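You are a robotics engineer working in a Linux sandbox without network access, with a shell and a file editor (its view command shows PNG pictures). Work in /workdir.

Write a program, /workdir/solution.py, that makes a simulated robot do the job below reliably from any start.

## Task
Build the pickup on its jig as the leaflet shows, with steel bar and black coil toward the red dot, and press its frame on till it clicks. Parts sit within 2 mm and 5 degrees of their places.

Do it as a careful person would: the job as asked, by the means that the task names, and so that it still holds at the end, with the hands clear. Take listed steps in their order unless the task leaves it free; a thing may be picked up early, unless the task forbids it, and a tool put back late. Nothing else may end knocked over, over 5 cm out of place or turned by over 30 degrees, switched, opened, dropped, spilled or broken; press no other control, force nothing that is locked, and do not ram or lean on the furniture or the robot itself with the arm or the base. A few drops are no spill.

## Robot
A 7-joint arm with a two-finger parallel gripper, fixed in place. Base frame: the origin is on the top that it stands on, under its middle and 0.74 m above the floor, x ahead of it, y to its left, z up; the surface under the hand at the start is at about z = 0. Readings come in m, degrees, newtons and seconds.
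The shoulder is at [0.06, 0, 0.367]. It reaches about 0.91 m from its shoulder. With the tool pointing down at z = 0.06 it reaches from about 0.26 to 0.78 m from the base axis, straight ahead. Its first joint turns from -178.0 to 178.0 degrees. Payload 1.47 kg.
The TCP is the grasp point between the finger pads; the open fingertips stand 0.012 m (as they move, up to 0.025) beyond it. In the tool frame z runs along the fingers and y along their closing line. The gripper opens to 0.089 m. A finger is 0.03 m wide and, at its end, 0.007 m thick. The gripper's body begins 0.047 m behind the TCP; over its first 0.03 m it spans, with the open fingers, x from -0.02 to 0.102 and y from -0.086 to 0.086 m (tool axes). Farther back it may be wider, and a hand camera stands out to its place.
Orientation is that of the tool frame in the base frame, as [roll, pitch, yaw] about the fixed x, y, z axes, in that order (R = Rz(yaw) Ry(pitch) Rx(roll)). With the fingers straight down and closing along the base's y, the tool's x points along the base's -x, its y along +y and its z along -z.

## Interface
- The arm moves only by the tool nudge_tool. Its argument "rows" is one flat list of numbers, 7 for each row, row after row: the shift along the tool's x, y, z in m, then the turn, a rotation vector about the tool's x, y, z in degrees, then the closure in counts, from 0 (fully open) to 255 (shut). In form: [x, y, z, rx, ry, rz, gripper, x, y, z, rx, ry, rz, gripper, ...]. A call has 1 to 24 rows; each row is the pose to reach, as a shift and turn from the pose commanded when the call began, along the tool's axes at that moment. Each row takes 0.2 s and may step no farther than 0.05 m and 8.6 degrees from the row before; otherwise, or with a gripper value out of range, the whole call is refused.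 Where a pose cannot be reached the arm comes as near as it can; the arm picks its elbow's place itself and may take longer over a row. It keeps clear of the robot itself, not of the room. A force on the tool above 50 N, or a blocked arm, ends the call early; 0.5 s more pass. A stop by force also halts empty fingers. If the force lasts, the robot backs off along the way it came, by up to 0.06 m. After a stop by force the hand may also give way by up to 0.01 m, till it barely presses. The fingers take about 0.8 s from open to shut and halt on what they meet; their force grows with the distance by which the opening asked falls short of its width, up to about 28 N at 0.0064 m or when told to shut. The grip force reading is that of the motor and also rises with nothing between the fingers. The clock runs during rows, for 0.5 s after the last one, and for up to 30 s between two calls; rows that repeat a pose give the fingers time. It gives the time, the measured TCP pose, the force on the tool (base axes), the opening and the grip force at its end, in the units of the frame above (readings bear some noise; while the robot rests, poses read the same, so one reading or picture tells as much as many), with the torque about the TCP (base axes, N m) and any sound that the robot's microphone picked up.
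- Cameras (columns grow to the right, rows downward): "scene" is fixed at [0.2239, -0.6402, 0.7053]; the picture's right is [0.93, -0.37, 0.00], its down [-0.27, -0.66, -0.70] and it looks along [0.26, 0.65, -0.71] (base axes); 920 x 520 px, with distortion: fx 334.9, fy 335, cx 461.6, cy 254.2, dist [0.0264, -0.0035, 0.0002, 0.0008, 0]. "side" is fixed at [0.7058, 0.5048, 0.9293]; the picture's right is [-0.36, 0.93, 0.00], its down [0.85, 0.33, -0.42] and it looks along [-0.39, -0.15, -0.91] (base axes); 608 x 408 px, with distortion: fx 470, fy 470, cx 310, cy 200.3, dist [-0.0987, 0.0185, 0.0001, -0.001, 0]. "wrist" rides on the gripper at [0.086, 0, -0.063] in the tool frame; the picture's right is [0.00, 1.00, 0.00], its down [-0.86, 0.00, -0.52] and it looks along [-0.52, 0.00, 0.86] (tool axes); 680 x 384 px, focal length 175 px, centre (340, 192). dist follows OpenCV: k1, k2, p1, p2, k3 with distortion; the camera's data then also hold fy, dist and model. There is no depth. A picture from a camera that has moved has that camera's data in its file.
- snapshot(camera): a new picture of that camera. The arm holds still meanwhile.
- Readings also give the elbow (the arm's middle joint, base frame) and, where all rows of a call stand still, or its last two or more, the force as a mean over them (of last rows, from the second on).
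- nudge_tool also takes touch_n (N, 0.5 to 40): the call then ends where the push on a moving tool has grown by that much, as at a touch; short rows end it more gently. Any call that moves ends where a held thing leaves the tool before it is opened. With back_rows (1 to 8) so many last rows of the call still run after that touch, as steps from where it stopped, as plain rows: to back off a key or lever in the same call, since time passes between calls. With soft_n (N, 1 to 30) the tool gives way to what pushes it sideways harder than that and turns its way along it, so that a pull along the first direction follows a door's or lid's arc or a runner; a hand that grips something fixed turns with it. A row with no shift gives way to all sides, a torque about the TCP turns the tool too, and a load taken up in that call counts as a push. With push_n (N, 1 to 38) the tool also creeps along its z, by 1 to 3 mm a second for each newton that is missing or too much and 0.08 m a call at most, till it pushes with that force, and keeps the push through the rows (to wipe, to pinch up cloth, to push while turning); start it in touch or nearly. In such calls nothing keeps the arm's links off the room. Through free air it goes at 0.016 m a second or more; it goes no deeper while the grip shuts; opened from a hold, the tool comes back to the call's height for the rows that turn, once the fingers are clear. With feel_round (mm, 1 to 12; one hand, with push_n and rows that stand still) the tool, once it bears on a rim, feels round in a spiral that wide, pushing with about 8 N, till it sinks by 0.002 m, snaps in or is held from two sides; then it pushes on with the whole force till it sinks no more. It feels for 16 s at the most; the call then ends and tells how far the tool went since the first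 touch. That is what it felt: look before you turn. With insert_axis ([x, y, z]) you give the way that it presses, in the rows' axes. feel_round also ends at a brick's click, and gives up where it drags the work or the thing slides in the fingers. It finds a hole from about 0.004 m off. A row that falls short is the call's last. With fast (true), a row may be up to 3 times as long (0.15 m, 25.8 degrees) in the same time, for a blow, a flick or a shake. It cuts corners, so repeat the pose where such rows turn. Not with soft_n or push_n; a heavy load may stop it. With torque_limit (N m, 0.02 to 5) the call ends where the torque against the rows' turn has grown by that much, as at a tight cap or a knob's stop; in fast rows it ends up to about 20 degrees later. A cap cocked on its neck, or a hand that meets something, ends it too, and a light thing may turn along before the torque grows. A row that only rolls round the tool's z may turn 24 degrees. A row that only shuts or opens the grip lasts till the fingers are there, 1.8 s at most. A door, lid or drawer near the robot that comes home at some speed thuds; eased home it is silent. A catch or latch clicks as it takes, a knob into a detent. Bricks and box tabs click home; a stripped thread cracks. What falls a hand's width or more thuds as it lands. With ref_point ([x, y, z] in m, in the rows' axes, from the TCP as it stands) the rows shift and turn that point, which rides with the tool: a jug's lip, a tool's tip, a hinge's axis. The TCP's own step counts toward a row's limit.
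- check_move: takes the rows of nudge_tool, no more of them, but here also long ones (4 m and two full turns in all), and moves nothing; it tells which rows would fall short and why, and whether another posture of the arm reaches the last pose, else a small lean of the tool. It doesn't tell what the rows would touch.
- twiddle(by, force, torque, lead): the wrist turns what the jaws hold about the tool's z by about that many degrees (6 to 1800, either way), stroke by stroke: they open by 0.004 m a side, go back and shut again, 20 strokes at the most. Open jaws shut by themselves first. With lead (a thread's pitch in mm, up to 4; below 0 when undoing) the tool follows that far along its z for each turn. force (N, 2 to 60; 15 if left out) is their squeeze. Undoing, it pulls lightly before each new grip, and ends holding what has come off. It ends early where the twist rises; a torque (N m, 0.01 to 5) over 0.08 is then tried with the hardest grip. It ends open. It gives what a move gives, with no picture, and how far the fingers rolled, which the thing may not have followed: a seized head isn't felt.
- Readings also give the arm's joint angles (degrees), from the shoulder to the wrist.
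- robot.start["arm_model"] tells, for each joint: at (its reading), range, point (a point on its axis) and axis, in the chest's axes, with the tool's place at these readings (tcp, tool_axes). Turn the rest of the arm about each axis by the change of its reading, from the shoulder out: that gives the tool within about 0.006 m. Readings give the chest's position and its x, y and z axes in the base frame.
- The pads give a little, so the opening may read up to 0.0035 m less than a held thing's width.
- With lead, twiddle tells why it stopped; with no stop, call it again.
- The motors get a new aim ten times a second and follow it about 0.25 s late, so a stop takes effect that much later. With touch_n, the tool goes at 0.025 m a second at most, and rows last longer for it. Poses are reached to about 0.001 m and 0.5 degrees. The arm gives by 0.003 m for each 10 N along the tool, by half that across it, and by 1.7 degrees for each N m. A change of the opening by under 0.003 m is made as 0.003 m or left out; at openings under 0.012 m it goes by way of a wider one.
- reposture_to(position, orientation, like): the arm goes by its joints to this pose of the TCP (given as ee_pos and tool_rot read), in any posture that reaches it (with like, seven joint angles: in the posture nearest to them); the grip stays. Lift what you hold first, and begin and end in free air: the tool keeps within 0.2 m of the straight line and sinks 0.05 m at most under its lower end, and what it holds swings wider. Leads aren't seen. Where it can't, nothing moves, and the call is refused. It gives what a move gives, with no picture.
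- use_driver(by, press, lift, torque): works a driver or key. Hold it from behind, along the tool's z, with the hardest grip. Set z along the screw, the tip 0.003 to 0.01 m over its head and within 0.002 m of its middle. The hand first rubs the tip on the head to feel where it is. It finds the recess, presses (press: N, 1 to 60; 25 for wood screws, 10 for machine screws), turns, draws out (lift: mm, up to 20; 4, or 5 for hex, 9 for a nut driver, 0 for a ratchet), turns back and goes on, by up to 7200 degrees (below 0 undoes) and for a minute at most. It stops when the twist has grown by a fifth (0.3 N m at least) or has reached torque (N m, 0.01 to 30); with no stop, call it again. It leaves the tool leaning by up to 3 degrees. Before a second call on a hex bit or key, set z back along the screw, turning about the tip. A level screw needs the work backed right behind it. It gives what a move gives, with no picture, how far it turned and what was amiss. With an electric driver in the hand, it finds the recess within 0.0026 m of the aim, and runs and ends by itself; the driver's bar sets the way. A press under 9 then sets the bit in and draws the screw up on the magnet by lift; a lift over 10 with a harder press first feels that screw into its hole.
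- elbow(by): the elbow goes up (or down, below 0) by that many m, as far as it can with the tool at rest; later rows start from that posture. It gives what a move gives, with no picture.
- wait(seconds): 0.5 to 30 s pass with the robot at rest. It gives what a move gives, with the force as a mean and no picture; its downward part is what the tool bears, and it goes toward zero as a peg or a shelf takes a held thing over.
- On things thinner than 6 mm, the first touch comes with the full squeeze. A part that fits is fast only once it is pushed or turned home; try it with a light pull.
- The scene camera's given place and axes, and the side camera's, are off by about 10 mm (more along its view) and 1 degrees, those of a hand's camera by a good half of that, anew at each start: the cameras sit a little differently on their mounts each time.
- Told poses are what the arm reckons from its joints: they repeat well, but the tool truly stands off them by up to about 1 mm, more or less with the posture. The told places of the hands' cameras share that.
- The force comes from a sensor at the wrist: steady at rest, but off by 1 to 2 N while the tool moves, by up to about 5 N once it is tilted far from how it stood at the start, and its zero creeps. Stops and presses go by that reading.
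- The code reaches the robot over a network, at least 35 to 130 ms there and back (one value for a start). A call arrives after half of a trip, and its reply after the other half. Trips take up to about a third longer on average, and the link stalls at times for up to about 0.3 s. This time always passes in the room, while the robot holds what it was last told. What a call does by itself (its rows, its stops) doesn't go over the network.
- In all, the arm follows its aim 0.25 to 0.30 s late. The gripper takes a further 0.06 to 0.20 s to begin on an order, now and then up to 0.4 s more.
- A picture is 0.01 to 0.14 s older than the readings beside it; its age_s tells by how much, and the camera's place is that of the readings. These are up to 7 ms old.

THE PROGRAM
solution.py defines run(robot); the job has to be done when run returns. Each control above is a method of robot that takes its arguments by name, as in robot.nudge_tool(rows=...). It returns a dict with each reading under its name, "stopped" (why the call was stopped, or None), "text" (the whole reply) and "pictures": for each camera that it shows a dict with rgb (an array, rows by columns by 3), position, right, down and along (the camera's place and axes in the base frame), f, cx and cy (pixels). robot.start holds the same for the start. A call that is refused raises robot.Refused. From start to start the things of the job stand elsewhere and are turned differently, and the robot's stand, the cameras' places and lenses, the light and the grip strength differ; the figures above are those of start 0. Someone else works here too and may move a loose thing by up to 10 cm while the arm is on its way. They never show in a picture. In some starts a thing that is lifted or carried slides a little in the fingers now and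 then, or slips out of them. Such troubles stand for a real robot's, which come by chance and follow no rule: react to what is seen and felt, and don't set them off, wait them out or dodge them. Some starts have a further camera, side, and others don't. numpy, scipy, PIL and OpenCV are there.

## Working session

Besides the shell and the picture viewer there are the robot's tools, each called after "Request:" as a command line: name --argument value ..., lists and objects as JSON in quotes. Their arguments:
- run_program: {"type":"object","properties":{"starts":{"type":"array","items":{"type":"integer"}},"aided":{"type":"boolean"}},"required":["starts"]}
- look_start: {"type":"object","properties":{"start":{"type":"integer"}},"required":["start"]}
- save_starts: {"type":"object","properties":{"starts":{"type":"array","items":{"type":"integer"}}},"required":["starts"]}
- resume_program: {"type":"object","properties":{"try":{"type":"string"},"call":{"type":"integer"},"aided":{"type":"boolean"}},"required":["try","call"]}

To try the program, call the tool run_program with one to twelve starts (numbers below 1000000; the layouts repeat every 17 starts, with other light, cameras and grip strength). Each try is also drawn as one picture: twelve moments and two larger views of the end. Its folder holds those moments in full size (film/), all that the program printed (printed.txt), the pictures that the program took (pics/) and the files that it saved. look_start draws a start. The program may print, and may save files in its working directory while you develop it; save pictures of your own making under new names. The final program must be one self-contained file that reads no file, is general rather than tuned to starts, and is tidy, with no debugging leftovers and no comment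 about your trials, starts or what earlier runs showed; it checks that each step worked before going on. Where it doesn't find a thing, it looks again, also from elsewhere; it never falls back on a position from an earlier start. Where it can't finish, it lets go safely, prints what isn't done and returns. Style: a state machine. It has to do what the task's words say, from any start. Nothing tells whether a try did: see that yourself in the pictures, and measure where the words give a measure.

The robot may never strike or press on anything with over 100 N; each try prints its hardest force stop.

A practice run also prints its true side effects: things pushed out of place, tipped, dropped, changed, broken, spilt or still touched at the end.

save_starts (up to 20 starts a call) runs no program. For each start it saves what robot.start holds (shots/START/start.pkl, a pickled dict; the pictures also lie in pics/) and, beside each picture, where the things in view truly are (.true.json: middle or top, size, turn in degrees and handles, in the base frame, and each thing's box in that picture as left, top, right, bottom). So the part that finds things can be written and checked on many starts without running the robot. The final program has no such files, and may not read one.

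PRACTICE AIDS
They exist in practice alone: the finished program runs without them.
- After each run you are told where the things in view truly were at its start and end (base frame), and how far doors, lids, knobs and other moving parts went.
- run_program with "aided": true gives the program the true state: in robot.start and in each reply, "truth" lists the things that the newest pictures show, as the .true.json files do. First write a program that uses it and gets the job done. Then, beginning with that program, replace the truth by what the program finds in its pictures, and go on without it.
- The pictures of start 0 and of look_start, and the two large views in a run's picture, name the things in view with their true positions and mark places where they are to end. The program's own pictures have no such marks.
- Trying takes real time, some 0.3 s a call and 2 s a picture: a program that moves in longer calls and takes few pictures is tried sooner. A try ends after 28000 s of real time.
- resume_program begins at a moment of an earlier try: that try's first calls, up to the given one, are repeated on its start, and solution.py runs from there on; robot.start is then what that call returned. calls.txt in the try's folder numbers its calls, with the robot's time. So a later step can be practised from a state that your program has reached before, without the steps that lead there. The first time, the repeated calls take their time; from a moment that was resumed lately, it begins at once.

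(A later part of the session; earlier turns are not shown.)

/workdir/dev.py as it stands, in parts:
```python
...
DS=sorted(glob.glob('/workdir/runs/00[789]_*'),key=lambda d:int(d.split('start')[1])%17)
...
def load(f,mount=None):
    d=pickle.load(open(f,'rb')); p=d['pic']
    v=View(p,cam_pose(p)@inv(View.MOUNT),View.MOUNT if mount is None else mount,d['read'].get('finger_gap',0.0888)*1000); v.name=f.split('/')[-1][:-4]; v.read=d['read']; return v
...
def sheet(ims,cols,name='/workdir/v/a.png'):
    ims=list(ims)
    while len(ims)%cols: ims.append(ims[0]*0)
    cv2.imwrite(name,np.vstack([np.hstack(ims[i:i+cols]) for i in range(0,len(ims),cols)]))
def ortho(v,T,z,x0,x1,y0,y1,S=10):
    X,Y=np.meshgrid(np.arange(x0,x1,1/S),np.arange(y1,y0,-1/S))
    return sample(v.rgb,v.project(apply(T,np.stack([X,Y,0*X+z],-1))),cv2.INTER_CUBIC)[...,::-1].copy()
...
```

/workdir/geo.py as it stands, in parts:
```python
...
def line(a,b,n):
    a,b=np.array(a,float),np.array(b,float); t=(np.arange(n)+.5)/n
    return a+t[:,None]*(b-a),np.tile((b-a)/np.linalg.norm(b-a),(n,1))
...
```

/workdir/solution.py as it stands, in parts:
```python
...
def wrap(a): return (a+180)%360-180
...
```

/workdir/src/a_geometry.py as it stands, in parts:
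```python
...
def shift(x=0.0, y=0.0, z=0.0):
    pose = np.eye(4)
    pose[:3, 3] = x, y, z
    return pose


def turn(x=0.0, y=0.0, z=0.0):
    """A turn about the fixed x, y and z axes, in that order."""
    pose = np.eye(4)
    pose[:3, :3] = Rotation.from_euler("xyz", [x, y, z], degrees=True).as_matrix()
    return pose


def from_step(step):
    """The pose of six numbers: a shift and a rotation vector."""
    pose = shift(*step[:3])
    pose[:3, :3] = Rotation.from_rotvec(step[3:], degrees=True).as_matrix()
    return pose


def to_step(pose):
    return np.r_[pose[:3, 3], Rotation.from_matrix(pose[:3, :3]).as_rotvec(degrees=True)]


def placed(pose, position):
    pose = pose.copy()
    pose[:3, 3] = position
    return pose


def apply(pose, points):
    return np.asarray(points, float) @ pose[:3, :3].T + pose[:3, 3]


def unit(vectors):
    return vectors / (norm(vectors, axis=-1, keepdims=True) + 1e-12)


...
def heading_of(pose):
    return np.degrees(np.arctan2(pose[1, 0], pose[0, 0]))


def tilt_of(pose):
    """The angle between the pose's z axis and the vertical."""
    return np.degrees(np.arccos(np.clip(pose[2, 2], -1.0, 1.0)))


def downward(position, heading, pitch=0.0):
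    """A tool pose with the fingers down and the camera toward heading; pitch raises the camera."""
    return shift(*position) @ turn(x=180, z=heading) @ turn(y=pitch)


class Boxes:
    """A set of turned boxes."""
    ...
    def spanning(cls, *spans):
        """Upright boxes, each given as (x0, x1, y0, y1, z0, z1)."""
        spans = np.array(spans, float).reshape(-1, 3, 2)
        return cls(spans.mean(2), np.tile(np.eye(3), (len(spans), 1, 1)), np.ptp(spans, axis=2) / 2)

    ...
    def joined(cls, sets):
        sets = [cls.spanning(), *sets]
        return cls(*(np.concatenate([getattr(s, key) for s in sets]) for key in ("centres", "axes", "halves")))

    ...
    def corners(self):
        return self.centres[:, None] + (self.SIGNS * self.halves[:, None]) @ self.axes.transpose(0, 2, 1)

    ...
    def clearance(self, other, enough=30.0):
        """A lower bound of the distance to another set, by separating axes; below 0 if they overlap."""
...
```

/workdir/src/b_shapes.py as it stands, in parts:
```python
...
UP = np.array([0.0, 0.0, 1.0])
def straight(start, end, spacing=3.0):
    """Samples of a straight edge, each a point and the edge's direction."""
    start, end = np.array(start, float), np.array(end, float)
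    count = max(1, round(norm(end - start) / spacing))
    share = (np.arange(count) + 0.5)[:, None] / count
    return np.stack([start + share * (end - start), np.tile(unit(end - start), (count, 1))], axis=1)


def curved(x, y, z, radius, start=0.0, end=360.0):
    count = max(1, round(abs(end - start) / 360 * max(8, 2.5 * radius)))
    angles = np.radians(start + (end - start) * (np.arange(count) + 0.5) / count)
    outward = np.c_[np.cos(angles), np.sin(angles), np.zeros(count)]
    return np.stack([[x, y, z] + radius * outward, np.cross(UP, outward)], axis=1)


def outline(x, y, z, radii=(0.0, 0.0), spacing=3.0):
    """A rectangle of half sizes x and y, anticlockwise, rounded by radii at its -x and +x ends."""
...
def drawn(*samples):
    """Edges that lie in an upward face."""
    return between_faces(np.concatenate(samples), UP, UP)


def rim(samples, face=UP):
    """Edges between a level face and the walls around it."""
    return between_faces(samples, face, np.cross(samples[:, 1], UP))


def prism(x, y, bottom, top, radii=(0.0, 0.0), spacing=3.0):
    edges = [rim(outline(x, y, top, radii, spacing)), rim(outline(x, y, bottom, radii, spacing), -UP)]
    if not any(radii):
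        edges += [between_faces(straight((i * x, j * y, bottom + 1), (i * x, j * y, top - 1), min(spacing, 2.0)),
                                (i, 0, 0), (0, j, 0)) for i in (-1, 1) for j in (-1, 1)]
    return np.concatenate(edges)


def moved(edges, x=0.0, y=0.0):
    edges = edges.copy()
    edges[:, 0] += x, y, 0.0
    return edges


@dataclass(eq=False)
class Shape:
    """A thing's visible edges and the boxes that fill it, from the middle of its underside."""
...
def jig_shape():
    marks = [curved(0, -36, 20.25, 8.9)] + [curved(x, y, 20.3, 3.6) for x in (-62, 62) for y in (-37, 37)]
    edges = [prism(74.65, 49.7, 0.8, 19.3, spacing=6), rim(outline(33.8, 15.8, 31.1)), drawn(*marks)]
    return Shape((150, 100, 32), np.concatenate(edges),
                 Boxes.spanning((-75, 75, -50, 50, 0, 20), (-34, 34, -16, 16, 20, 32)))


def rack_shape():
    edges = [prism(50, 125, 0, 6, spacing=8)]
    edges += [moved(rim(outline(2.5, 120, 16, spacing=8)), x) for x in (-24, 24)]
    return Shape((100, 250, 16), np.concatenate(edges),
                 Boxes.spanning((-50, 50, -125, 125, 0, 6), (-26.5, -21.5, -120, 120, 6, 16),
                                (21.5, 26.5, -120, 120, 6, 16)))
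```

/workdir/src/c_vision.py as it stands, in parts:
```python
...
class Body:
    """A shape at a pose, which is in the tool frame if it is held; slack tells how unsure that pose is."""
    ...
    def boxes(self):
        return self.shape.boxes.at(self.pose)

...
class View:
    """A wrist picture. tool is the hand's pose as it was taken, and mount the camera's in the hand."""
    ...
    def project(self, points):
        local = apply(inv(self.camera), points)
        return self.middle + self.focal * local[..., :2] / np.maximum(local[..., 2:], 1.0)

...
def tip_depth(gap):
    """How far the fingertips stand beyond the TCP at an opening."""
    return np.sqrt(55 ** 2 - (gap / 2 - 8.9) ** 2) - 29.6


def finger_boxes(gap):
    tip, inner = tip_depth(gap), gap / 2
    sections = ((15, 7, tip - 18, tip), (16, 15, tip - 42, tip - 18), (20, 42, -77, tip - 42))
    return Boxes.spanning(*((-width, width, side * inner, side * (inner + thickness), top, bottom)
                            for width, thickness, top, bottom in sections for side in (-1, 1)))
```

View /workdir/v/a.png

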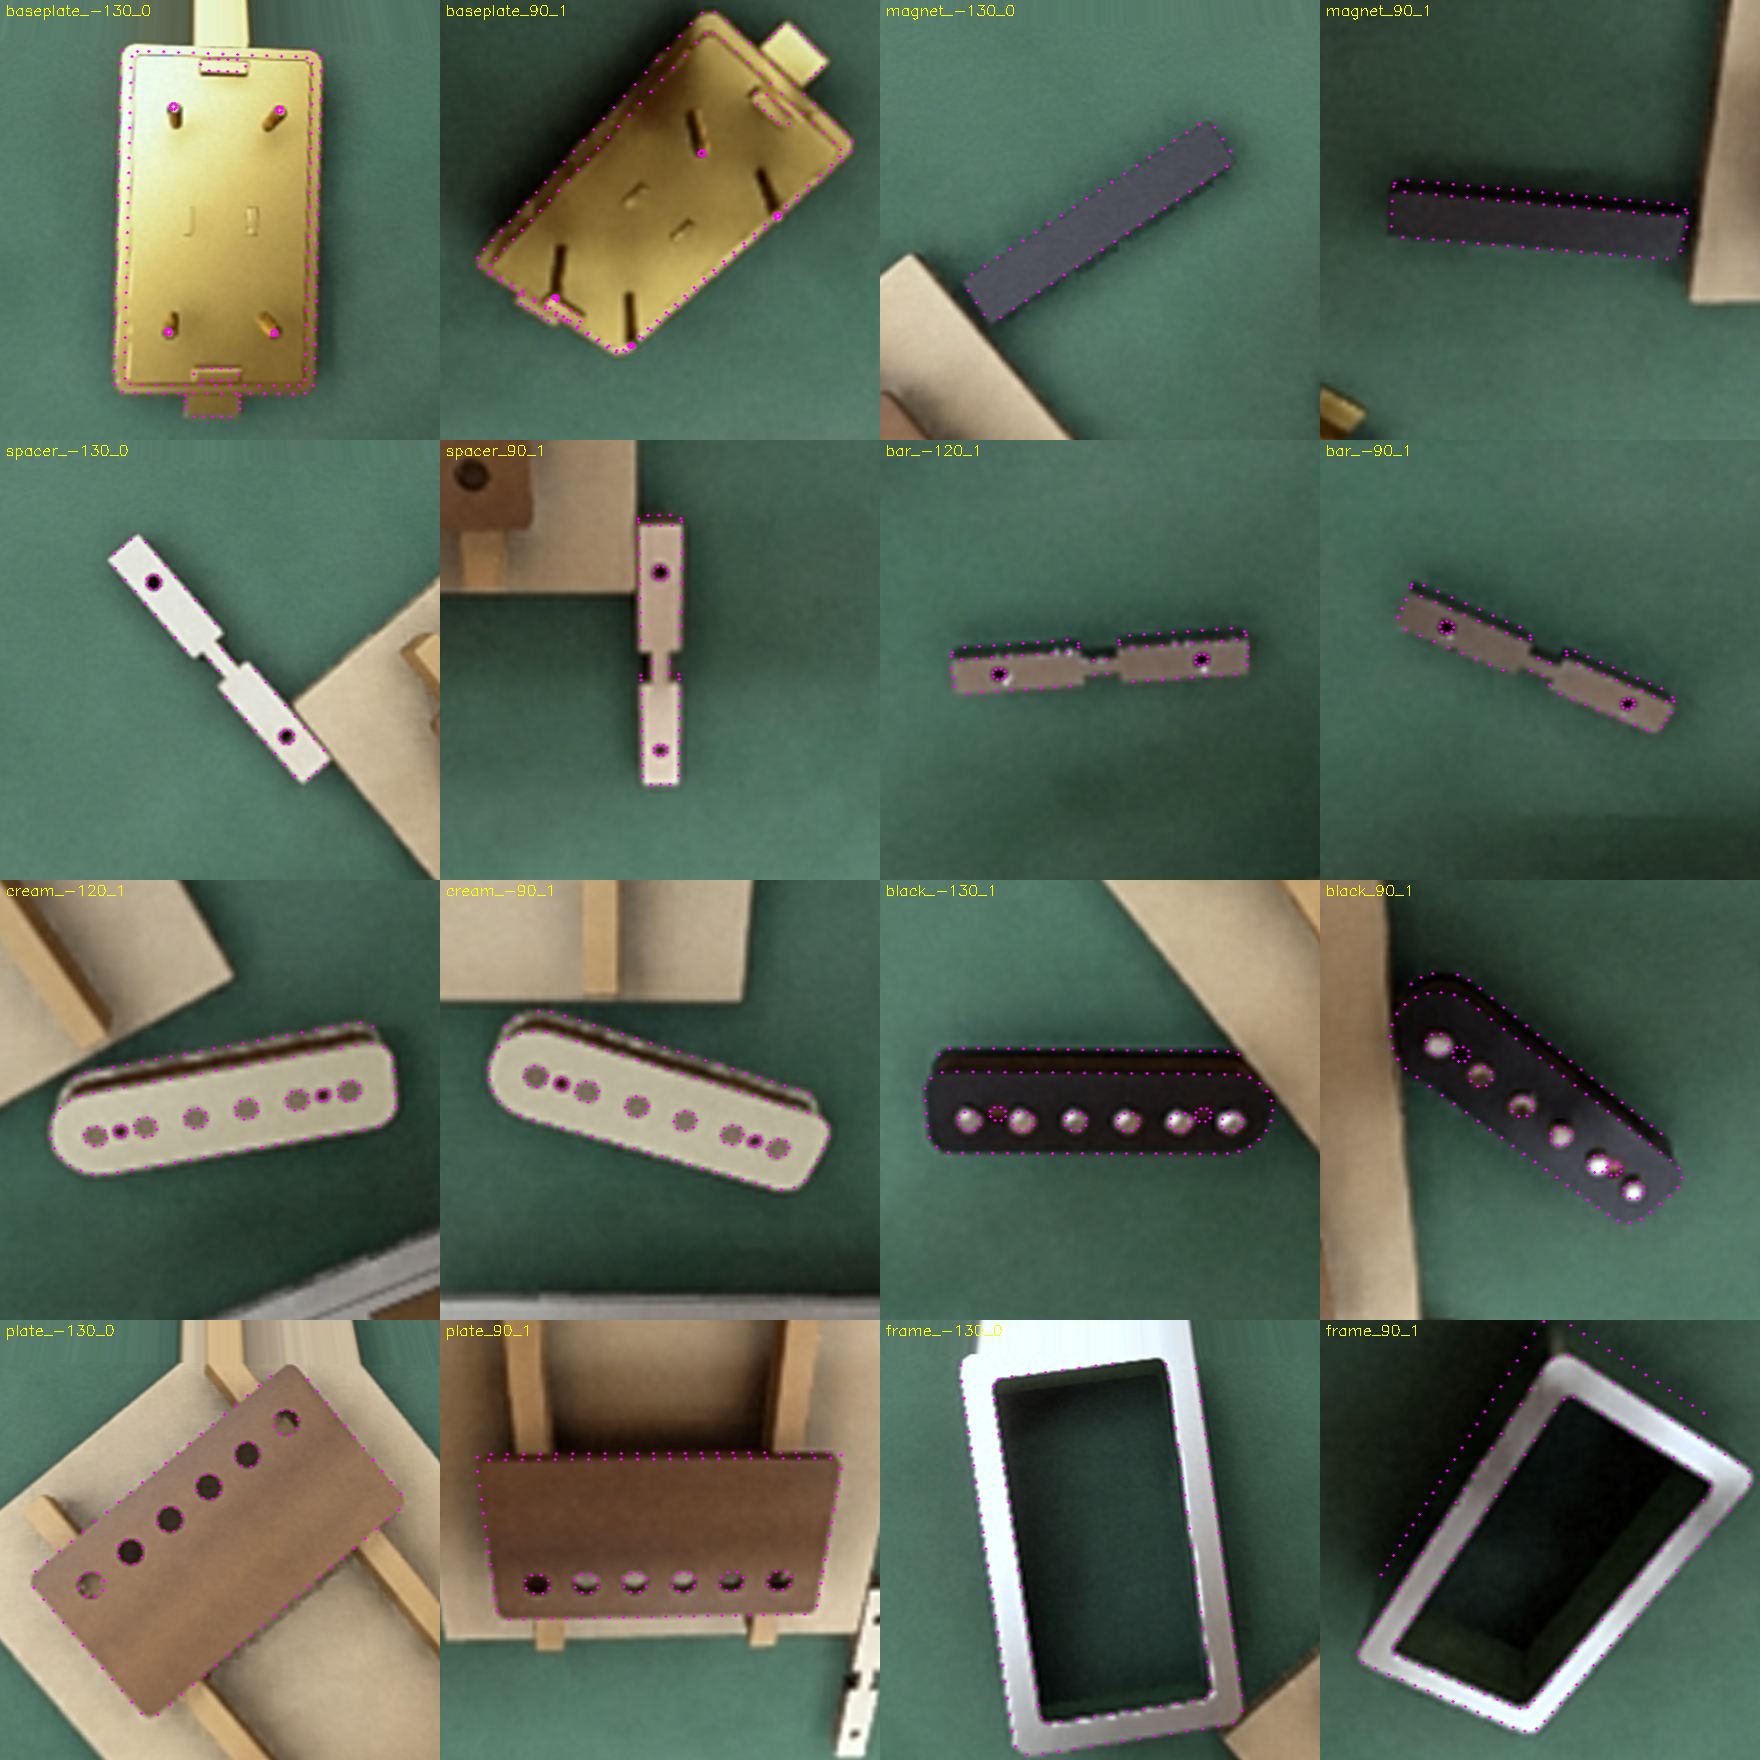

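```bash
cd /workdir
python3 - <<'E'
import pickle,numpy as np
d=pickle.load(open('shots/0/start.pkl','rb'))
for k,v in d.items():
    if k not in('pictures','text'): print(k,v)
print(d['text'][:600])
E
cat runs/008_start30/calls.txt | head -12; cat runs/008_start30/printed.txt | head -20
```

```text
stopped None
t 0.0
ee_pos [0.2526, 0.2739, 0.2777]
tool_rot [-180.0, 0.0, -180.0]
contact_force [0.0, 0.0, 0.0]
wrist_torque [0.0, 0.0, 0.0]
finger_gap 0.0888
gripper_force 0.0
joint angles [47.7, -23.2, 6.9, 148.0, 3.3, 55.1, -127.9]
elbow [0.01, -0.0459, 0.6571]
chest position [0.0001, 0.0, 0.3669]
chest axes [[1.0, 0.0, 0.0], [0.0, 1.0, 0.0], [0.0, 0.0, 1.0]]
arm_model {'at': [47.65, -23.2, 6.92, 147.96, 3.32, 55.12, -127.87], 'range': [[-175.0, 175.0], [-116.0, 118.0], [-175.0, 175.0], [-3.0, 181.0], [-175.0, 175.0], [-95.0, 178.0], [-175.0, 175.0]], 'point': [[0.06, 0.0, 0.0], [0.06, 0.0, 0.0], [-0.0177, -0.0853, 0.2693], [0.0099, -0.0456, 0.2899], [0.206, 0.2138, 0.1576], [0.206, 0.2138, 0.1576], [0.2527, 0.2738, 0.0606]], 'axis': [[0.0, 0.0, 1.0], [-0.7391, 0.6736, 0.0], [-0.2653, -0.2911, 0.9192], [-0.8083, 0.5869, -0.0474], [0.5038, 0.6476, -0.5717], [-0.7893, 0.614, 0.0001], [0.0001, 0.0002, -1.0]], 'slides': [False, False, False, False, False, False, False], 'tcp': [0.2527, 0.2739, -0.0892], 'tool_axes': [[-1.0, 0.0002, -0.0001], [0.0002, 1.0, 0.0002], [0.0001, 0.0002, -1.0]]}
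t: 0.0
ee_pos: [0.2526, 0.2739, 0.2777]
tool_rot: [-180.0, 0.0, -180.0]
contact_force: [0.0, 0.0, 0.0]
wrist_torque: [0.0, 0.0, 0.0]
finger_gap: 0.0888
gripper_force: 0.0
joint angles: [47.7, -23.2, 6.9, 148.0, 3.3, 55.1, -127.9]
elbow: [0.01, -0.0459, 0.6571]
chest position: [0.0001, 0.0, 0.3669]
chest axes: [[1.0, 0.0, 0.0], [0.0, 1.0, 0.0], [0.0, 0.0, 1.0]]
1 0.1 s snapshot
2 1.3 s nudge_tool
3 4.0 s reposture_to
4 4.0 s snapshot
5 5.8 s nudge_tool
6 5.8 s snapshot
7 7.2 s nudge_tool
8 8.0 s nudge_tool
9 10.0 s nudge_tool
10 12.0 s nudge_tool
11 12.8 s nudge_tool
12 12.9 s snapshot
leaflet [0.06  0.3   0.133]
ERR [-0.00042691  0.00147309 -0.003     ] t: 28.7
ee_pos: [0.4401, -0.364, 0.167]
tool_rot: [179.8, 0.3, -135.1]
contact_force: [-0.1, 0.1, 0.4]
wrist_torque: [-0.02, -0.01, 0.0]
finger_gap: 0.0887
gripper_force: 0.1
joint angles: [-40.6, 23.2, -3.4, 114.6, 2.4, 42.5, 89.6]
elbow: [0.1819, -0.109, 0.6159]
joints allow a turn about the tool's z of: [120.0, -300.0]
chest position: [0.0, 0.0001, 0.367]
chest axes: [[1.0, -0.0001, 0.0], [0.0001, 1.0, 0.0], [0.0, 0.0, 1.0]]
ERR [1.97408060e-02 2.02312653e-02 1.00000000e-04] t: 194.6
ee_pos: [0.2322, -0.1102, 0.1001]
tool_rot: [179.9, -0.1, -75.2]
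contact_force: [0.3, 0.1, 0.3]
wrist_torque: [-0.02, 0.03, 0.0]
finger_gap: 0.0887
gripper_force: 0.0
```

```bash
cd /workdir; cat > t1.py <<'E'
from dev import *
cal=pickle.load(open('cal.pkl','rb'))
ims=[]
for d in DS[:15]:
    J,m=cal[d]; v=load(d+'/look1.pkl',m)
    im=ortho(v,J,0,-550,550,-350,450,S=0.5)
    for x in range(-500,501,100): cv2.line(im,((x+550)//2,0),((x+550)//2,399),(255,255,0) if x else (255,0,0),1) if x%200==0 else 0
    for y in (0,200): cv2.line(im,(0,(450-y)//2),(549,(450-y)//2),(255,255,0),1)
    ims.append(im)
sheet(ims[:9],3)
ims=[]
for d,n in((DS[3],'look1'),(DS[3],'survey7'),(DS[5],'look1'),(DS[5],'survey7')):
    J,m=cal[d]; v=load(d+f'/{n}.pkl',m)
    im=ortho(v,np.eye(4),100,-50,250,-200,200,S=1.25)
    for x in range(0,250,50): cv2.line(im,(int((x+50)*1.25),0),(int((x+50)*1.25),499),(255,255,0),1)
    for y in range(-150,200,50): cv2.line(im,(0,int((200-y)*1.25)),(499,int((200-y)*1.25)),(255,255,0),1)
    ims.append(im)
a=cv2.imread('v/a.png'); b=np.hstack(ims); b=np.pad(b,((0,0),(0,a.shape[1]-b.shape[1]),(0,0))); cv2.imwrite('v/a.png',np.vstack([a,b]))
E
python3 t1.py && echo ok
```

```text
ok
```

View /workdir/v/a.png

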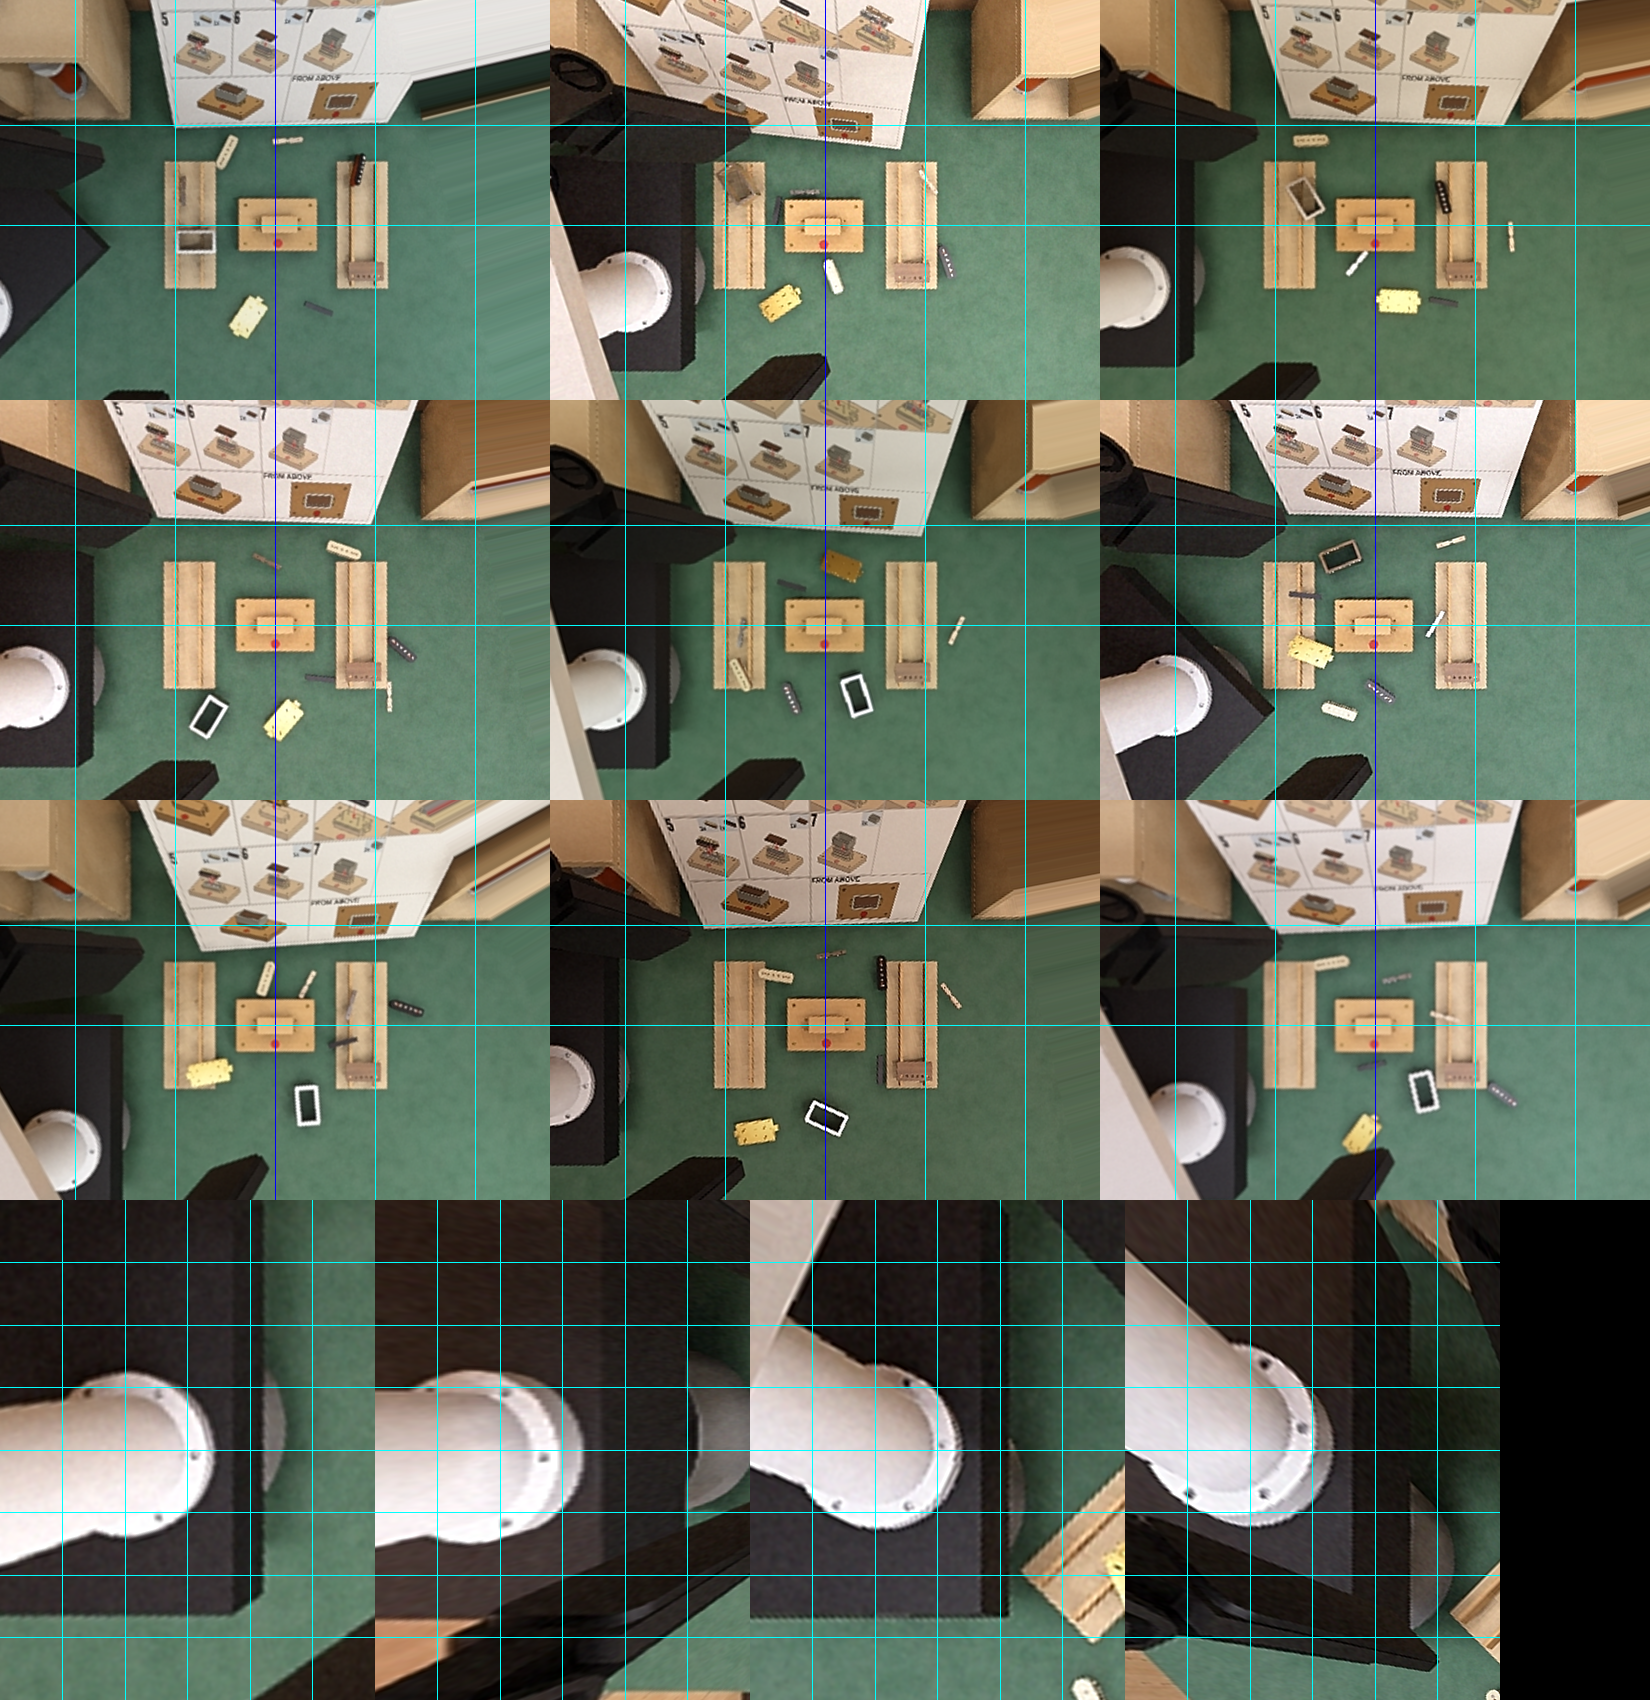

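```bash
cd /workdir; cat >> src/b_shapes.py <<'E'


def baseplate_shape():
    edges = [rim(outline(36.5, 21, 8.1, (3, 3))), rim(outline(34, 18.6, 10.6, (2, 2), spacing=6))]
    for side in (-1, 1):
        edges.append(drawn(straight((side * 43.5, -5, 1.6), (side * 43.5, 5, 1.6), 2),
                           *(straight((side * 38, y, 1.6), (side * 42.5, y, 1.6), 1.5) for y in (-6, 6))))
        edges.append(moved(rim(outline(1.2, 4.5, 12.8)), side * 31.2))
    posts = [(x - 1, x + 1, y - 1, y + 1, 10, 27) for x in (-20, 20) for y in (-9.5, 9.5)]
    return Shape((73, 42, 10), np.concatenate(edges),
                 Boxes.spanning((-36.5, 36.5, -21, 21, 6, 10), (-43.5, -35, -6, 6, 0, 2), (35, 43.5, -6, 6, 0, 2),
                                *posts))


def magnet_shape():
    return Shape((58, 10, 6), prism(29, 5, 0.4, 5.8), Boxes.spanning((-29, 29, -5, 5, 0, 6)))


def bar_shape():
    halves = np.concatenate([moved(prism(12.55, 3.8, 0.3, 6), x) for x in (-16.55, 16.55)])
    halves = halves[(np.abs(halves[:, 0, :2]) > (4.1, 2.0)).any(1)]
    top = np.concatenate([drawn(curved(-20, 0, 6, 1.4), curved(20, 0, 6, 1.4)),
                          rim(straight((3, 1.6, 6), (-3, 1.6, 6), 2)), rim(straight((-3, -1.6, 6), (3, -1.6, 6), 2))])
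    return Shape((58, 7.5, 6), np.concatenate([halves, top, overturned(top, 6)]),
                 Boxes.spanning((-29, 29, -3.75, 3.75, 0, 6)))


def coil_shape(poles):
    """A coil whose pole pieces reach up to that height; its +x end is the round one."""
    holes = drawn(curved(-20, 0, 11, 1.4), curved(20, 0, 11, 1.4))
    edges = [prism(33.6, 9.2, 0.7, 11, (5, 9.2)), holes, overturned(holes, 11),
             drawn(*(curved(x, 0, poles, 2.15) for x in range(-25, 26, 10)))]
    return Shape((67, 18.4, 11), np.concatenate(edges),
                 Boxes.spanning((-33.5, 33.5, -9.2, 9.2, 0, 11), (-27, 27, -0.9, 0.9, 10, poles + 0.5)))


def plate_shape():
    holes = drawn(*(curved(x, -9.5, 2.9, 2.5) for x in range(-25, 26, 10)))
    return Shape((68, 37, 3), np.concatenate([prism(33.9, 18.5, 0.2, 2.9), holes, overturned(holes, 3)]),
                 Boxes.spanning((-34, 34, -18.5, 18.5, 0, 3)))


def frame_shape():
    edges = [rim(outline(36.5, 21.1, 24, (3.4, 3.4))), drawn(outline(31.3, 15.8, 24, (2, 2))),
             rim(outline(36.5, 21.1, 0.3, (3.4, 3.4), spacing=6), -UP)]
    return Shape((73, 42, 24), np.concatenate(edges),
                 Boxes.spanning((-36.5, 36.5, -21, -16, 0, 24), (-36.5, 36.5, 16, 21, 0, 24),
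                                (-36.5, -31.5, -21, 21, 0, 24), (31.5, 36.5, -21, 21, 0, 24)))
E
python3 - <<'E'
s=open('/workdir/src/b_shapes.py').read()
s=s.replace('''@dataclass(eq=False)
class Shape''','''def overturned(edges, height):
    """The same edges on the underside of a thing of that height."""
    edges = edges * (1, 1, -1)
    edges[:, 0, 2] += height
    return edges


@dataclass(eq=False)
class Shape''')
open('/workdir/src/b_shapes.py','w').write(s)
E
cat > src/d_hand.py <<'E'


# ---------------------------------------------------------------- the hand

OPEN = 88.8


class Hand:
    """The robot's controls, in mm and poses. aim is the pose last commanded, pose the one last read."""

    def __init__(self, robot):
        self.robot = robot
        self.mount = View.MOUNT
        self.closure = 0
        self.read(robot.start)
        self.aim = self.pose

    def read(self, reply):
        self.pose = shift(*np.multiply(reply["ee_pos"], 1000)) @ turn(*reply["tool_rot"])
        self.gap = 1000 * reply["finger_gap"]
        self.force = np.array(reply["contact_force"], float)
        self.reply = reply

    def rows(self, poses):
        steps = [to_step(inv(self.aim) @ pose) for pose in poses]
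        return [float(value) for step in steps for value in (*step[:3] / 1000, *step[3:], self.closure)]

    def follow(self, poses, **options):
        """Goes through the poses, one a row. Gives why the arm was stopped, or None."""
        for start in range(0, len(poses), 20):
            leg = poses[start:start + 20]
            self.read(self.robot.nudge_tool(rows=self.rows(leg), **options))
            if self.reply["stopped"]:
                self.aim = self.pose
                return self.reply["stopped"]
            self.aim = leg[-1]
        return None

    def line_to(self, pose, stride=45.0, **options):
        step = to_step(inv(self.aim) @ pose)
        count = int(max(norm(step[:3]) / stride, norm(step[3:]) / 8)) + 1
        return self.follow([self.aim @ from_step(step * k / count) for k in range(1, count + 1)], **options)

    def open_to(self, gap):
        self.closure = int(np.clip(round(255 * (1 - gap / OPEN)), 0, 255))
        self.follow([self.aim])

    def rest(self):
        """Waits till the arm has stopped creeping."""
        for _ in range(5):
            before = self.pose
            self.read(self.robot.wait(seconds=0.5))
            if norm(self.pose[:3, 3] - before[:3, 3]) < 0.15:
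                break

    def look(self):
        self.rest()
        return View(self.robot.snapshot(camera="wrist")["pictures"]["wrist"], self.pose, self.mount, self.gap)

    def unwind(self, pose):
        """Goes to a pose by the joints, into the posture with the elbow up."""
        self.read(self.robot.reposture_to(
            position=list(pose[:3, 3] / 1000),
            orientation=list(Rotation.from_matrix(pose[:3, :3]).as_euler("xyz", degrees=True)),
            like=[bearing_of(pose), 0, 0, 120, 0, 60, wrist_roll(pose)]))
        self.rest()
        self.aim = self.pose


SHOULDER = np.array([60.0, 0.0, 367.0])


def bearing_of(pose):
    x, y, _ = pose[:3, 3] - SHOULDER
    return float(np.degrees(np.arctan2(y, x)))


def wrist_roll(pose):
    """About the angle of the last joint at a pose."""
    return float(wrap(bearing_of(pose) - heading_of(pose)))
E
cat > build.py <<'E'
"""build.py [extra.py ...]: concatenates src/ (and dev extras) into solution.py"""
import glob,sys
s=''.join(open(f).read() for f in sorted(glob.glob('/workdir/src/[a-z]_*.py')))
for f in sys.argv[1:]: s+='\n\n'+open(f).read()
compile(s,'solution.py','exec'); open('/workdir/solution.py','w').write(s); print(len(s.splitlines()),'lines')
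E
mkdir -p exp; cat > exp/servo.py <<'E'
def run(robot):
    np.set_printoptions(precision=2,suppress=True,linewidth=170)
    h=Hand(robot); h.line_to(placed(h.aim,[*h.aim[:2,3],370]))
    h.unwind(downward((450,90,250),10))
    def err(): return np.r_[h.pose[:3,3]-h.aim[:3,3],to_step(inv(h.aim)@h.pose)[5]]
    h.line_to(downward((450,90,100),-90)); print('arrive',err())
    for k in range(5): h.read(robot.wait(seconds=0.5 if k<3 else 3)); print(err())
    for d in [(.2,0,0),(.2,0,0),(-.2,0,0),(0,.3,0),(0,-.3,0),(0,0,-.3),(0,0,.3),(1,0,0),(-1,0,0),(0,0,-10)]:
        h.line_to(shift(*d)@h.aim); e=err(); h.rest(); print(d,e,err())
    h.line_to(h.aim@turn(z=.4)); e=err(); h.rest(); print('rz',e,err())
    h.line_to(shift(0,0,-10)@h.aim,stride=2,touch_n=2); e=err(); h.rest(); print('touch free',e,err())
    h.line_to(shift(0,0,10)@h.aim,stride=2,soft_n=2); e=err(); h.rest(); print('soft free',e,err())
    h.line_to(shift(0,0,-10)@h.aim,stride=2,soft_n=2,touch_n=3); e=err(); h.rest(); print('soft+touch free',e,err())
    h.line_to(downward((450,90,100),-90))
    h.open_to(30); print(h.gap,h.reply['t']); h.open_to(27);print(h.gap); h.open_to(25);print(h.gap); h.open_to(0);print(h.gap,h.reply['gripper_force'],h.reply['t']); h.open_to(14);print(h.gap);h.open_to(OPEN);print(h.gap)
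    print(h.reply['text'], list(h.reply))
E
python3 build.py exp/servo.py
```

```text
504 lines
```

Request:
run_program --starts '[3]' --aided true

```text
start 3: the program ran to its end; ended at 61 s after 47 calls; force stops 0; side effects: none; picture: runs/010_start3/film.png
truly, at the start (base frame, m): brass baseplate middle [0.466, -0.089, 0.014], turned 49.0 degrees; bar magnet middle [0.538, -0.009, 0.003], turned 174.0 degrees; steel keeper bar middle [0.433, 0.223, 0.003], turned 154.0 degrees; maple spacer middle [0.675, -0.044, 0.003], turned -89.0 degrees; black coil middle [0.698, 0.05, 0.007], turned 139.0 degrees; cream coil middle [0.585, 0.243, 0.006], turned -19.0 degrees; walnut face plate middle [0.62, 0.007, 0.018], turned 0.0 degrees; nickel pickup frame middle [0.323, -0.078, 0.012], turned -122.0 degrees; leaflet middle [0.431, 0.4, 0.133], turned -2.0 degrees
truly, at the end (base frame, m): brass baseplate middle [0.466, -0.089, 0.014], turned 49.0 degrees; bar magnet middle [0.538, -0.009, 0.003], turned 174.0 degrees; steel keeper bar middle [0.433, 0.223, 0.003], turned 154.0 degrees; maple spacer middle [0.675, -0.044, 0.003], turned -89.0 degrees; black coil middle [0.698, 0.05, 0.007], turned 139.0 degrees; cream coil middle [0.585, 0.243, 0.006], turned -19.0 degrees; walnut face plate middle [0.62, 0.007, 0.018], turned 0.0 degrees; nickel pickup frame middle [0.323, -0.078, 0.012], turned -122.0 degrees; leaflet middle [0.431, 0.4, 0.133], turned -2.0 degrees
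arrive [0.4 0.4 0.3 0.3]
[0.2 0.2 0.4 0.1]
[0.2 0.2 0.4 0.1]
[0.2 0.2 0.4 0.1]
[0.2 0.2 0.4 0.1]
[0.2 0.2 0.4 0.1]
(0.2, 0, 0) [0.  0.2 0.4 0.1] [0.  0.2 0.4 0.1]
(0.2, 0, 0) [-0.2  0.2  0.4  0.1] [-0.2  0.2  0.4  0.1]
(-0.2, 0, 0) [0.  0.2 0.4 0.1] [0.  0.2 0.4 0.1]
(0, 0.3, 0) [ 0.  -0.1  0.4  0.1] [ 0.  -0.1  0.4  0.1]
(0, -0.3, 0) [0.  0.2 0.4 0.1] [0.  0.2 0.4 0.1]
(0, 0, -0.3) [0.  0.2 0.7 0.1] [0.  0.2 0.7 0.1]
(0, 0, 0.3) [0.  0.2 0.4 0.1] [0.  0.2 0.4 0.1]
(1, 0, 0) [ 0.5 -0.4  0.3  0.1] [ 0.4 -0.4  0.2  0.1]
(-1, 0, 0) [0.1 0.1 0.1 0.1] [0.2 0.1 0.2 0.1]
(0, 0, -10) [ 0.4  0.1 -0.2  0.1] [ 0.2  0.  -0.2  0.1]
rz [ 0.2  0.  -0.2  0.3] [ 0.2  0.  -0.2  0.2]
touch free [0.3 0.1 0.3 0.2] [0.2 0.  0.2 0.2]
soft free [ 0.1  0.  -0.3  0.2] [ 0.1  0.1 -0.4  0.2]
soft+touch free [ 0.2 -0.1 -0.3  0.2] [ 0.2 -0.1 -0.2  0.2]
30.5 54.0
27.5
24.299999999999997
0.0 22.9 57.9
14.0
88.8
t: 60.7
ee_pos: [0.4496, 0.0897, 0.0996]
tool_rot: [-180.0, -0.4, -90.1]
contact_force: [0.0, -0.1, -0.1]
mean force: [-0.02, -0.1, -0.02]
wrist_torque: [0.01, 0.0, 0.01]
finger_gap: 0.0888
gripper_force: 0.0
joint angles: [17.2, 15.0, -3.8, 143.5, 1.7, 21.6, 102.1]
elbow: [0.1823, 0.034, 0.637]
joints allow a turn about the tool's z of: [120.0, -320.0]
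chest position: [-0.0001, 0.0001, 0.3669]
chest axes: [[1.0, 0.0, 0.0], [0.0, 1.0, 0.0], [0.0, 0.0, 1.0]] ['stopped', 'text', 't', 'ee_pos', 'tool_rot', 'contact_force', 'mean force', 'wrist_torque', 'finger_gap', 'gripper_force', 'joint angles', 'elbow', "joints allow a turn about the tool's z of", 'chest position', 'chest axes', 'truth', 'pictures']
```

```bash
cd /workdir
cat >> src/b_shapes.py <<'E'


@dataclass(eq=False)
class Part:
    """A part of the pickup.

    seat is its place from the baseplate's underside, and entry the height over it at which it hangs free.
    tips is the fingertips' height over its underside when it is held. grips are those that leave room at
    the seat: the axis that the fingers close along, and how far their middle may lie from the part's.
    """
    name: str
    shape: Shape
    seat: tuple
    entry: float
    tips: float
    grips: dict
    reversible: bool = True


BASEPLATE = Part("baseplate", baseplate_shape(), (0, 0, 0), 12, 3.0, {"y": (0, -8, 8)})
MAGNET = Part("magnet", magnet_shape(), (0, 0, 10), 20, 2.0, {"y": (0,)})
SPACER = Part("spacer", bar_shape(), (0, 9.5, 10), 20, 1.3, {"x": (12,)})
KEEPER = Part("steel bar", bar_shape(), (0, -9.5, 10), 20, 1.3, {"x": (-12,)})
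CREAM_COIL = Part("cream coil", coil_shape(11), (0, 9.5, 16), 14, 2.0, {"x": (7,)}, False)
BLACK_COIL = Part("black coil", coil_shape(14.3), (0, -9.5, 16), 14, 2.0, {"x": (-7.5,)}, False)
FACE_PLATE = Part("face plate", plate_shape(), (0, 0, 27), 8, 0.0, {"x": (0,), "y": (0,)}, False)
FRAME = Part("frame", frame_shape(), (0, 0, 8), 27, 12.0, {"y": (0, -8, 8), "x": (0,)})
STEPS = (BASEPLATE, MAGNET, SPACER, KEEPER, CREAM_COIL, BLACK_COIL, FACE_PLATE, FRAME)
BASEPLATE_HEIGHT = 26.0


def stack_shape(parts):
    """These parts together, each in its seat."""
    edges = [part.shape.edges.copy() for part in parts]
    for part, own in zip(parts, edges):
        own[:, 0] += part.seat
    return Shape(BASEPLATE.shape.size, np.concatenate(edges),
                 Boxes.joined(part.shape.boxes.at(shift(*part.seat)) for part in parts))
E
cat > src/e_plan.py <<'E'


# ---------------------------------------------------------------- planning

PALM = Boxes.spanning((-38, 38, -60, 60, -150, -60), (30, 106, -45, 45, -110, -47), (-55, 55, -55, 55, -290, -150))
STAND = Boxes.spanning((-140, 135, -135, 260, 55, 102), (-5, 125, -65, 65, 102, 420), (-115, 115, -80, 80, 0, 55))
SHELVES = Boxes.spanning((-800, -288, 210, 500, 0, 330), (288, 800, 210, 500, 0, 330))
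MAT = Boxes.spanning((-900, 900, -900, 900, -100, 0))


def hand_boxes(gap):
    return Boxes.joined([finger_boxes(gap), PALM])


def reachable(pose):
    """Whether the arm gets to a pose with its elbow up and no joint at its limit."""
    axis = pose[:3, 2]
    flange = pose[:3, 3] - 247 * axis - SHOULDER
    inward = -flange * (1, 1, 0)
    wrist = flange + 76 * unit(inward - axis * (inward @ axis))
    return norm(wrist[:2]) > 168 and norm(wrist) < 641 and abs(wrist_roll(pose)) < 158


def lean_and_heading(pose):
    """A tool pose as a lean (a level rotation vector) after a heading that the last joint can follow."""
    axis = np.cross(-UP, pose[:3, 2])
    lean = unit(axis) * (180 - tilt_of(pose))
    upright = from_step(np.r_[0, 0, 0, -lean]) @ pose
    return lean, bearing_of(pose) - wrap(bearing_of(pose) - heading_of(upright))


def glide(start, goal):
    """Rows from one pose to another that turn the way round that the last joint allows."""
    first, last = (np.r_[pose[:3, 3], np.hstack(lean_and_heading(pose))] for pose in (start, goal))
    change = last - first
    count = int(max(norm(change[:3]) / 45, (norm(change[3:6]) + abs(change[6])) / 8)) + 1
    states = [first + change * k / count for k in range(1, count + 1)]
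    return [from_step(state[:6]) @ turn(x=180, z=state[6]) for state in states] if norm(change) > 0.01 else []


def raised(pose, height):
    return placed(pose, (*pose[:2, 3], max(pose[2, 3], height)))


class Bench:
    """What is known of the bench: its fixtures, the stack built so far and the loose parts."""

    def __init__(self, jig_pose, leaflet):
        self.jig = Body(jig_shape(), jig_pose)
        self.leaflet = leaflet
        self.built = []
        self.stack = None
        self.loose = {}

    @property
    def frame(self):
        return self.jig.pose

    @property
    def racks(self):
        return [Body(RACK, self.frame @ shift(x)) for x in (-170, 170)]

    def bodies(self, without=None):
        loose = [body for part, body in self.loose.items() if part is not without]
        return [self.jig, *self.racks, *([self.stack] if self.stack else []), *loose]

    def furniture(self):
        return Boxes.joined([STAND, SHELVES.at(self.frame), self.leaflet])

    def clutter(self, without=None):
        return Boxes.joined(body.boxes for body in self.bodies(without))

    def seat_of(self, part):
        base = self.stack.pose if self.stack else self.frame @ shift(z=BASEPLATE_HEIGHT)
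        return base @ shift(*part.seat)

    def roomy(self, pose, gap, margin=10.0):
        """Whether the arm reaches a pose and the hand keeps clear of the furniture there."""
        return reachable(pose) and hand_boxes(gap).at(pose).clearance(self.furniture(), margin) >= margin

    def route(self, start, goal, gap):
        """Rows that lift the hand, take it across and lower it to the goal; None if there is no way."""
        for height, by_hub in itertools.product((105, 170), (False, True)):
            stops = [start, raised(start, height), raised(goal, height), goal]
            if by_hub:
                hub = apply(self.frame, (30, -70, 170))
                stops[2:2] = [downward(hub, lean_and_heading(pose)[1]) for pose in (start, goal)]
            rows = [pose for ends in zip(stops, stops[1:]) for pose in glide(*ends)]
            if all(self.roomy(pose, gap, 4.0) for pose in rows):
                return rows
        return None


@dataclass(eq=False)
class Grip:
    """A way to hold a part: the tool's pose in the part's frame, and the width between the pads."""
    tool: np.ndarray
    width: float
    play: float
    cost: float
    final: bool = False


def grip_pose(axis, flip, slide, tips, pitch, width):
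    """The tool's pose over a thing's underside. The fingers close along its axis, with their middle
    slid along the other one and their lowest corner at the height of tips."""
    heading = (90 if axis == "x" else 0) + 180 * flip
    sideways = (0, slide) if axis == "x" else (slide, 0)
    corner = -15 * np.sign(pitch)
    return (shift(*sideways, tips) @ downward((0, 0, 0), heading) @ shift(corner) @ turn(y=pitch)
            @ shift(-corner, 0, -tip_depth(width - 1.5)))


def final_grips(part):
    """The grips with which a part can be seated."""
    for axis, slides in part.grips.items():
        width = part.shape.size["xy".index(axis)]
        for slide, flip, play in itertools.product(slides, (0, 1), (4.0, 2.2)):
            cost = abs(slide - slides[0]) / 8 + (4.0 - play) + (axis != next(iter(part.grips)))
            yield Grip(grip_pose(axis, flip, slide, part.tips, 0, width), width, play, cost, True)
E
python3 - <<'E'
s=open('/workdir/src/b_shapes.py').read()
s=s.replace("BASEPLATE_HEIGHT = 26.0\n","BASEPLATE_HEIGHT = 26.0\nRACK = rack_shape()\n")
open('/workdir/src/b_shapes.py','w').write(s)
E
cat > t1.py <<'E'
from dev import *
print(sorted(os.listdir('runs/006_start3')))
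J,m=pickle.load(open('cal4.pkl','rb'))
ims=[]
for f in sorted(glob.glob('runs/006_start3/fing*.pkl'))[::2][:4]:
    v=load(f,m); im=cv2.resize((np.clip(v.rgb[...,::-1]/255.,0,1)**.5*255).astype(np.uint8),None,fx=1.4,fy=1.4)
    for C in finger_boxes(v.gap).at(v.tool).corners():
        q=(v.project(C)+.5)*1.4
        for i in range(8):
            for j in (1,2,4):
                if i<i^j and abs(q[[i,i^j]]).max()<5000: cv2.line(im,tuple(q[i].astype(int)),tuple(q[i^j].astype(int)),(0,255,255),1)
    print(v.gap); ims.append(im[200:])
sheet(ims,2)
E
python3 t1.py
```

```text
['calls.txt', 'film', 'film.png', 'fing0.pkl', 'fing120.pkl', 'fing150.pkl', 'fing180.pkl', 'fing210.pkl', 'fing225.pkl', 'fing240.pkl', 'fing255.pkl', 'fing30.pkl', 'fing60.pkl', 'fing90.pkl', 'pics', 'printed.txt', 'side255_-20_0.pkl', 'side255_-45_0.pkl', 'side255_-60_0.pkl', 'side255_0_30.pkl', 'side255_20_0.pkl', 'side60_0_10.pkl', 'solution.py']
88.8
36.7
15.9
5.7
```

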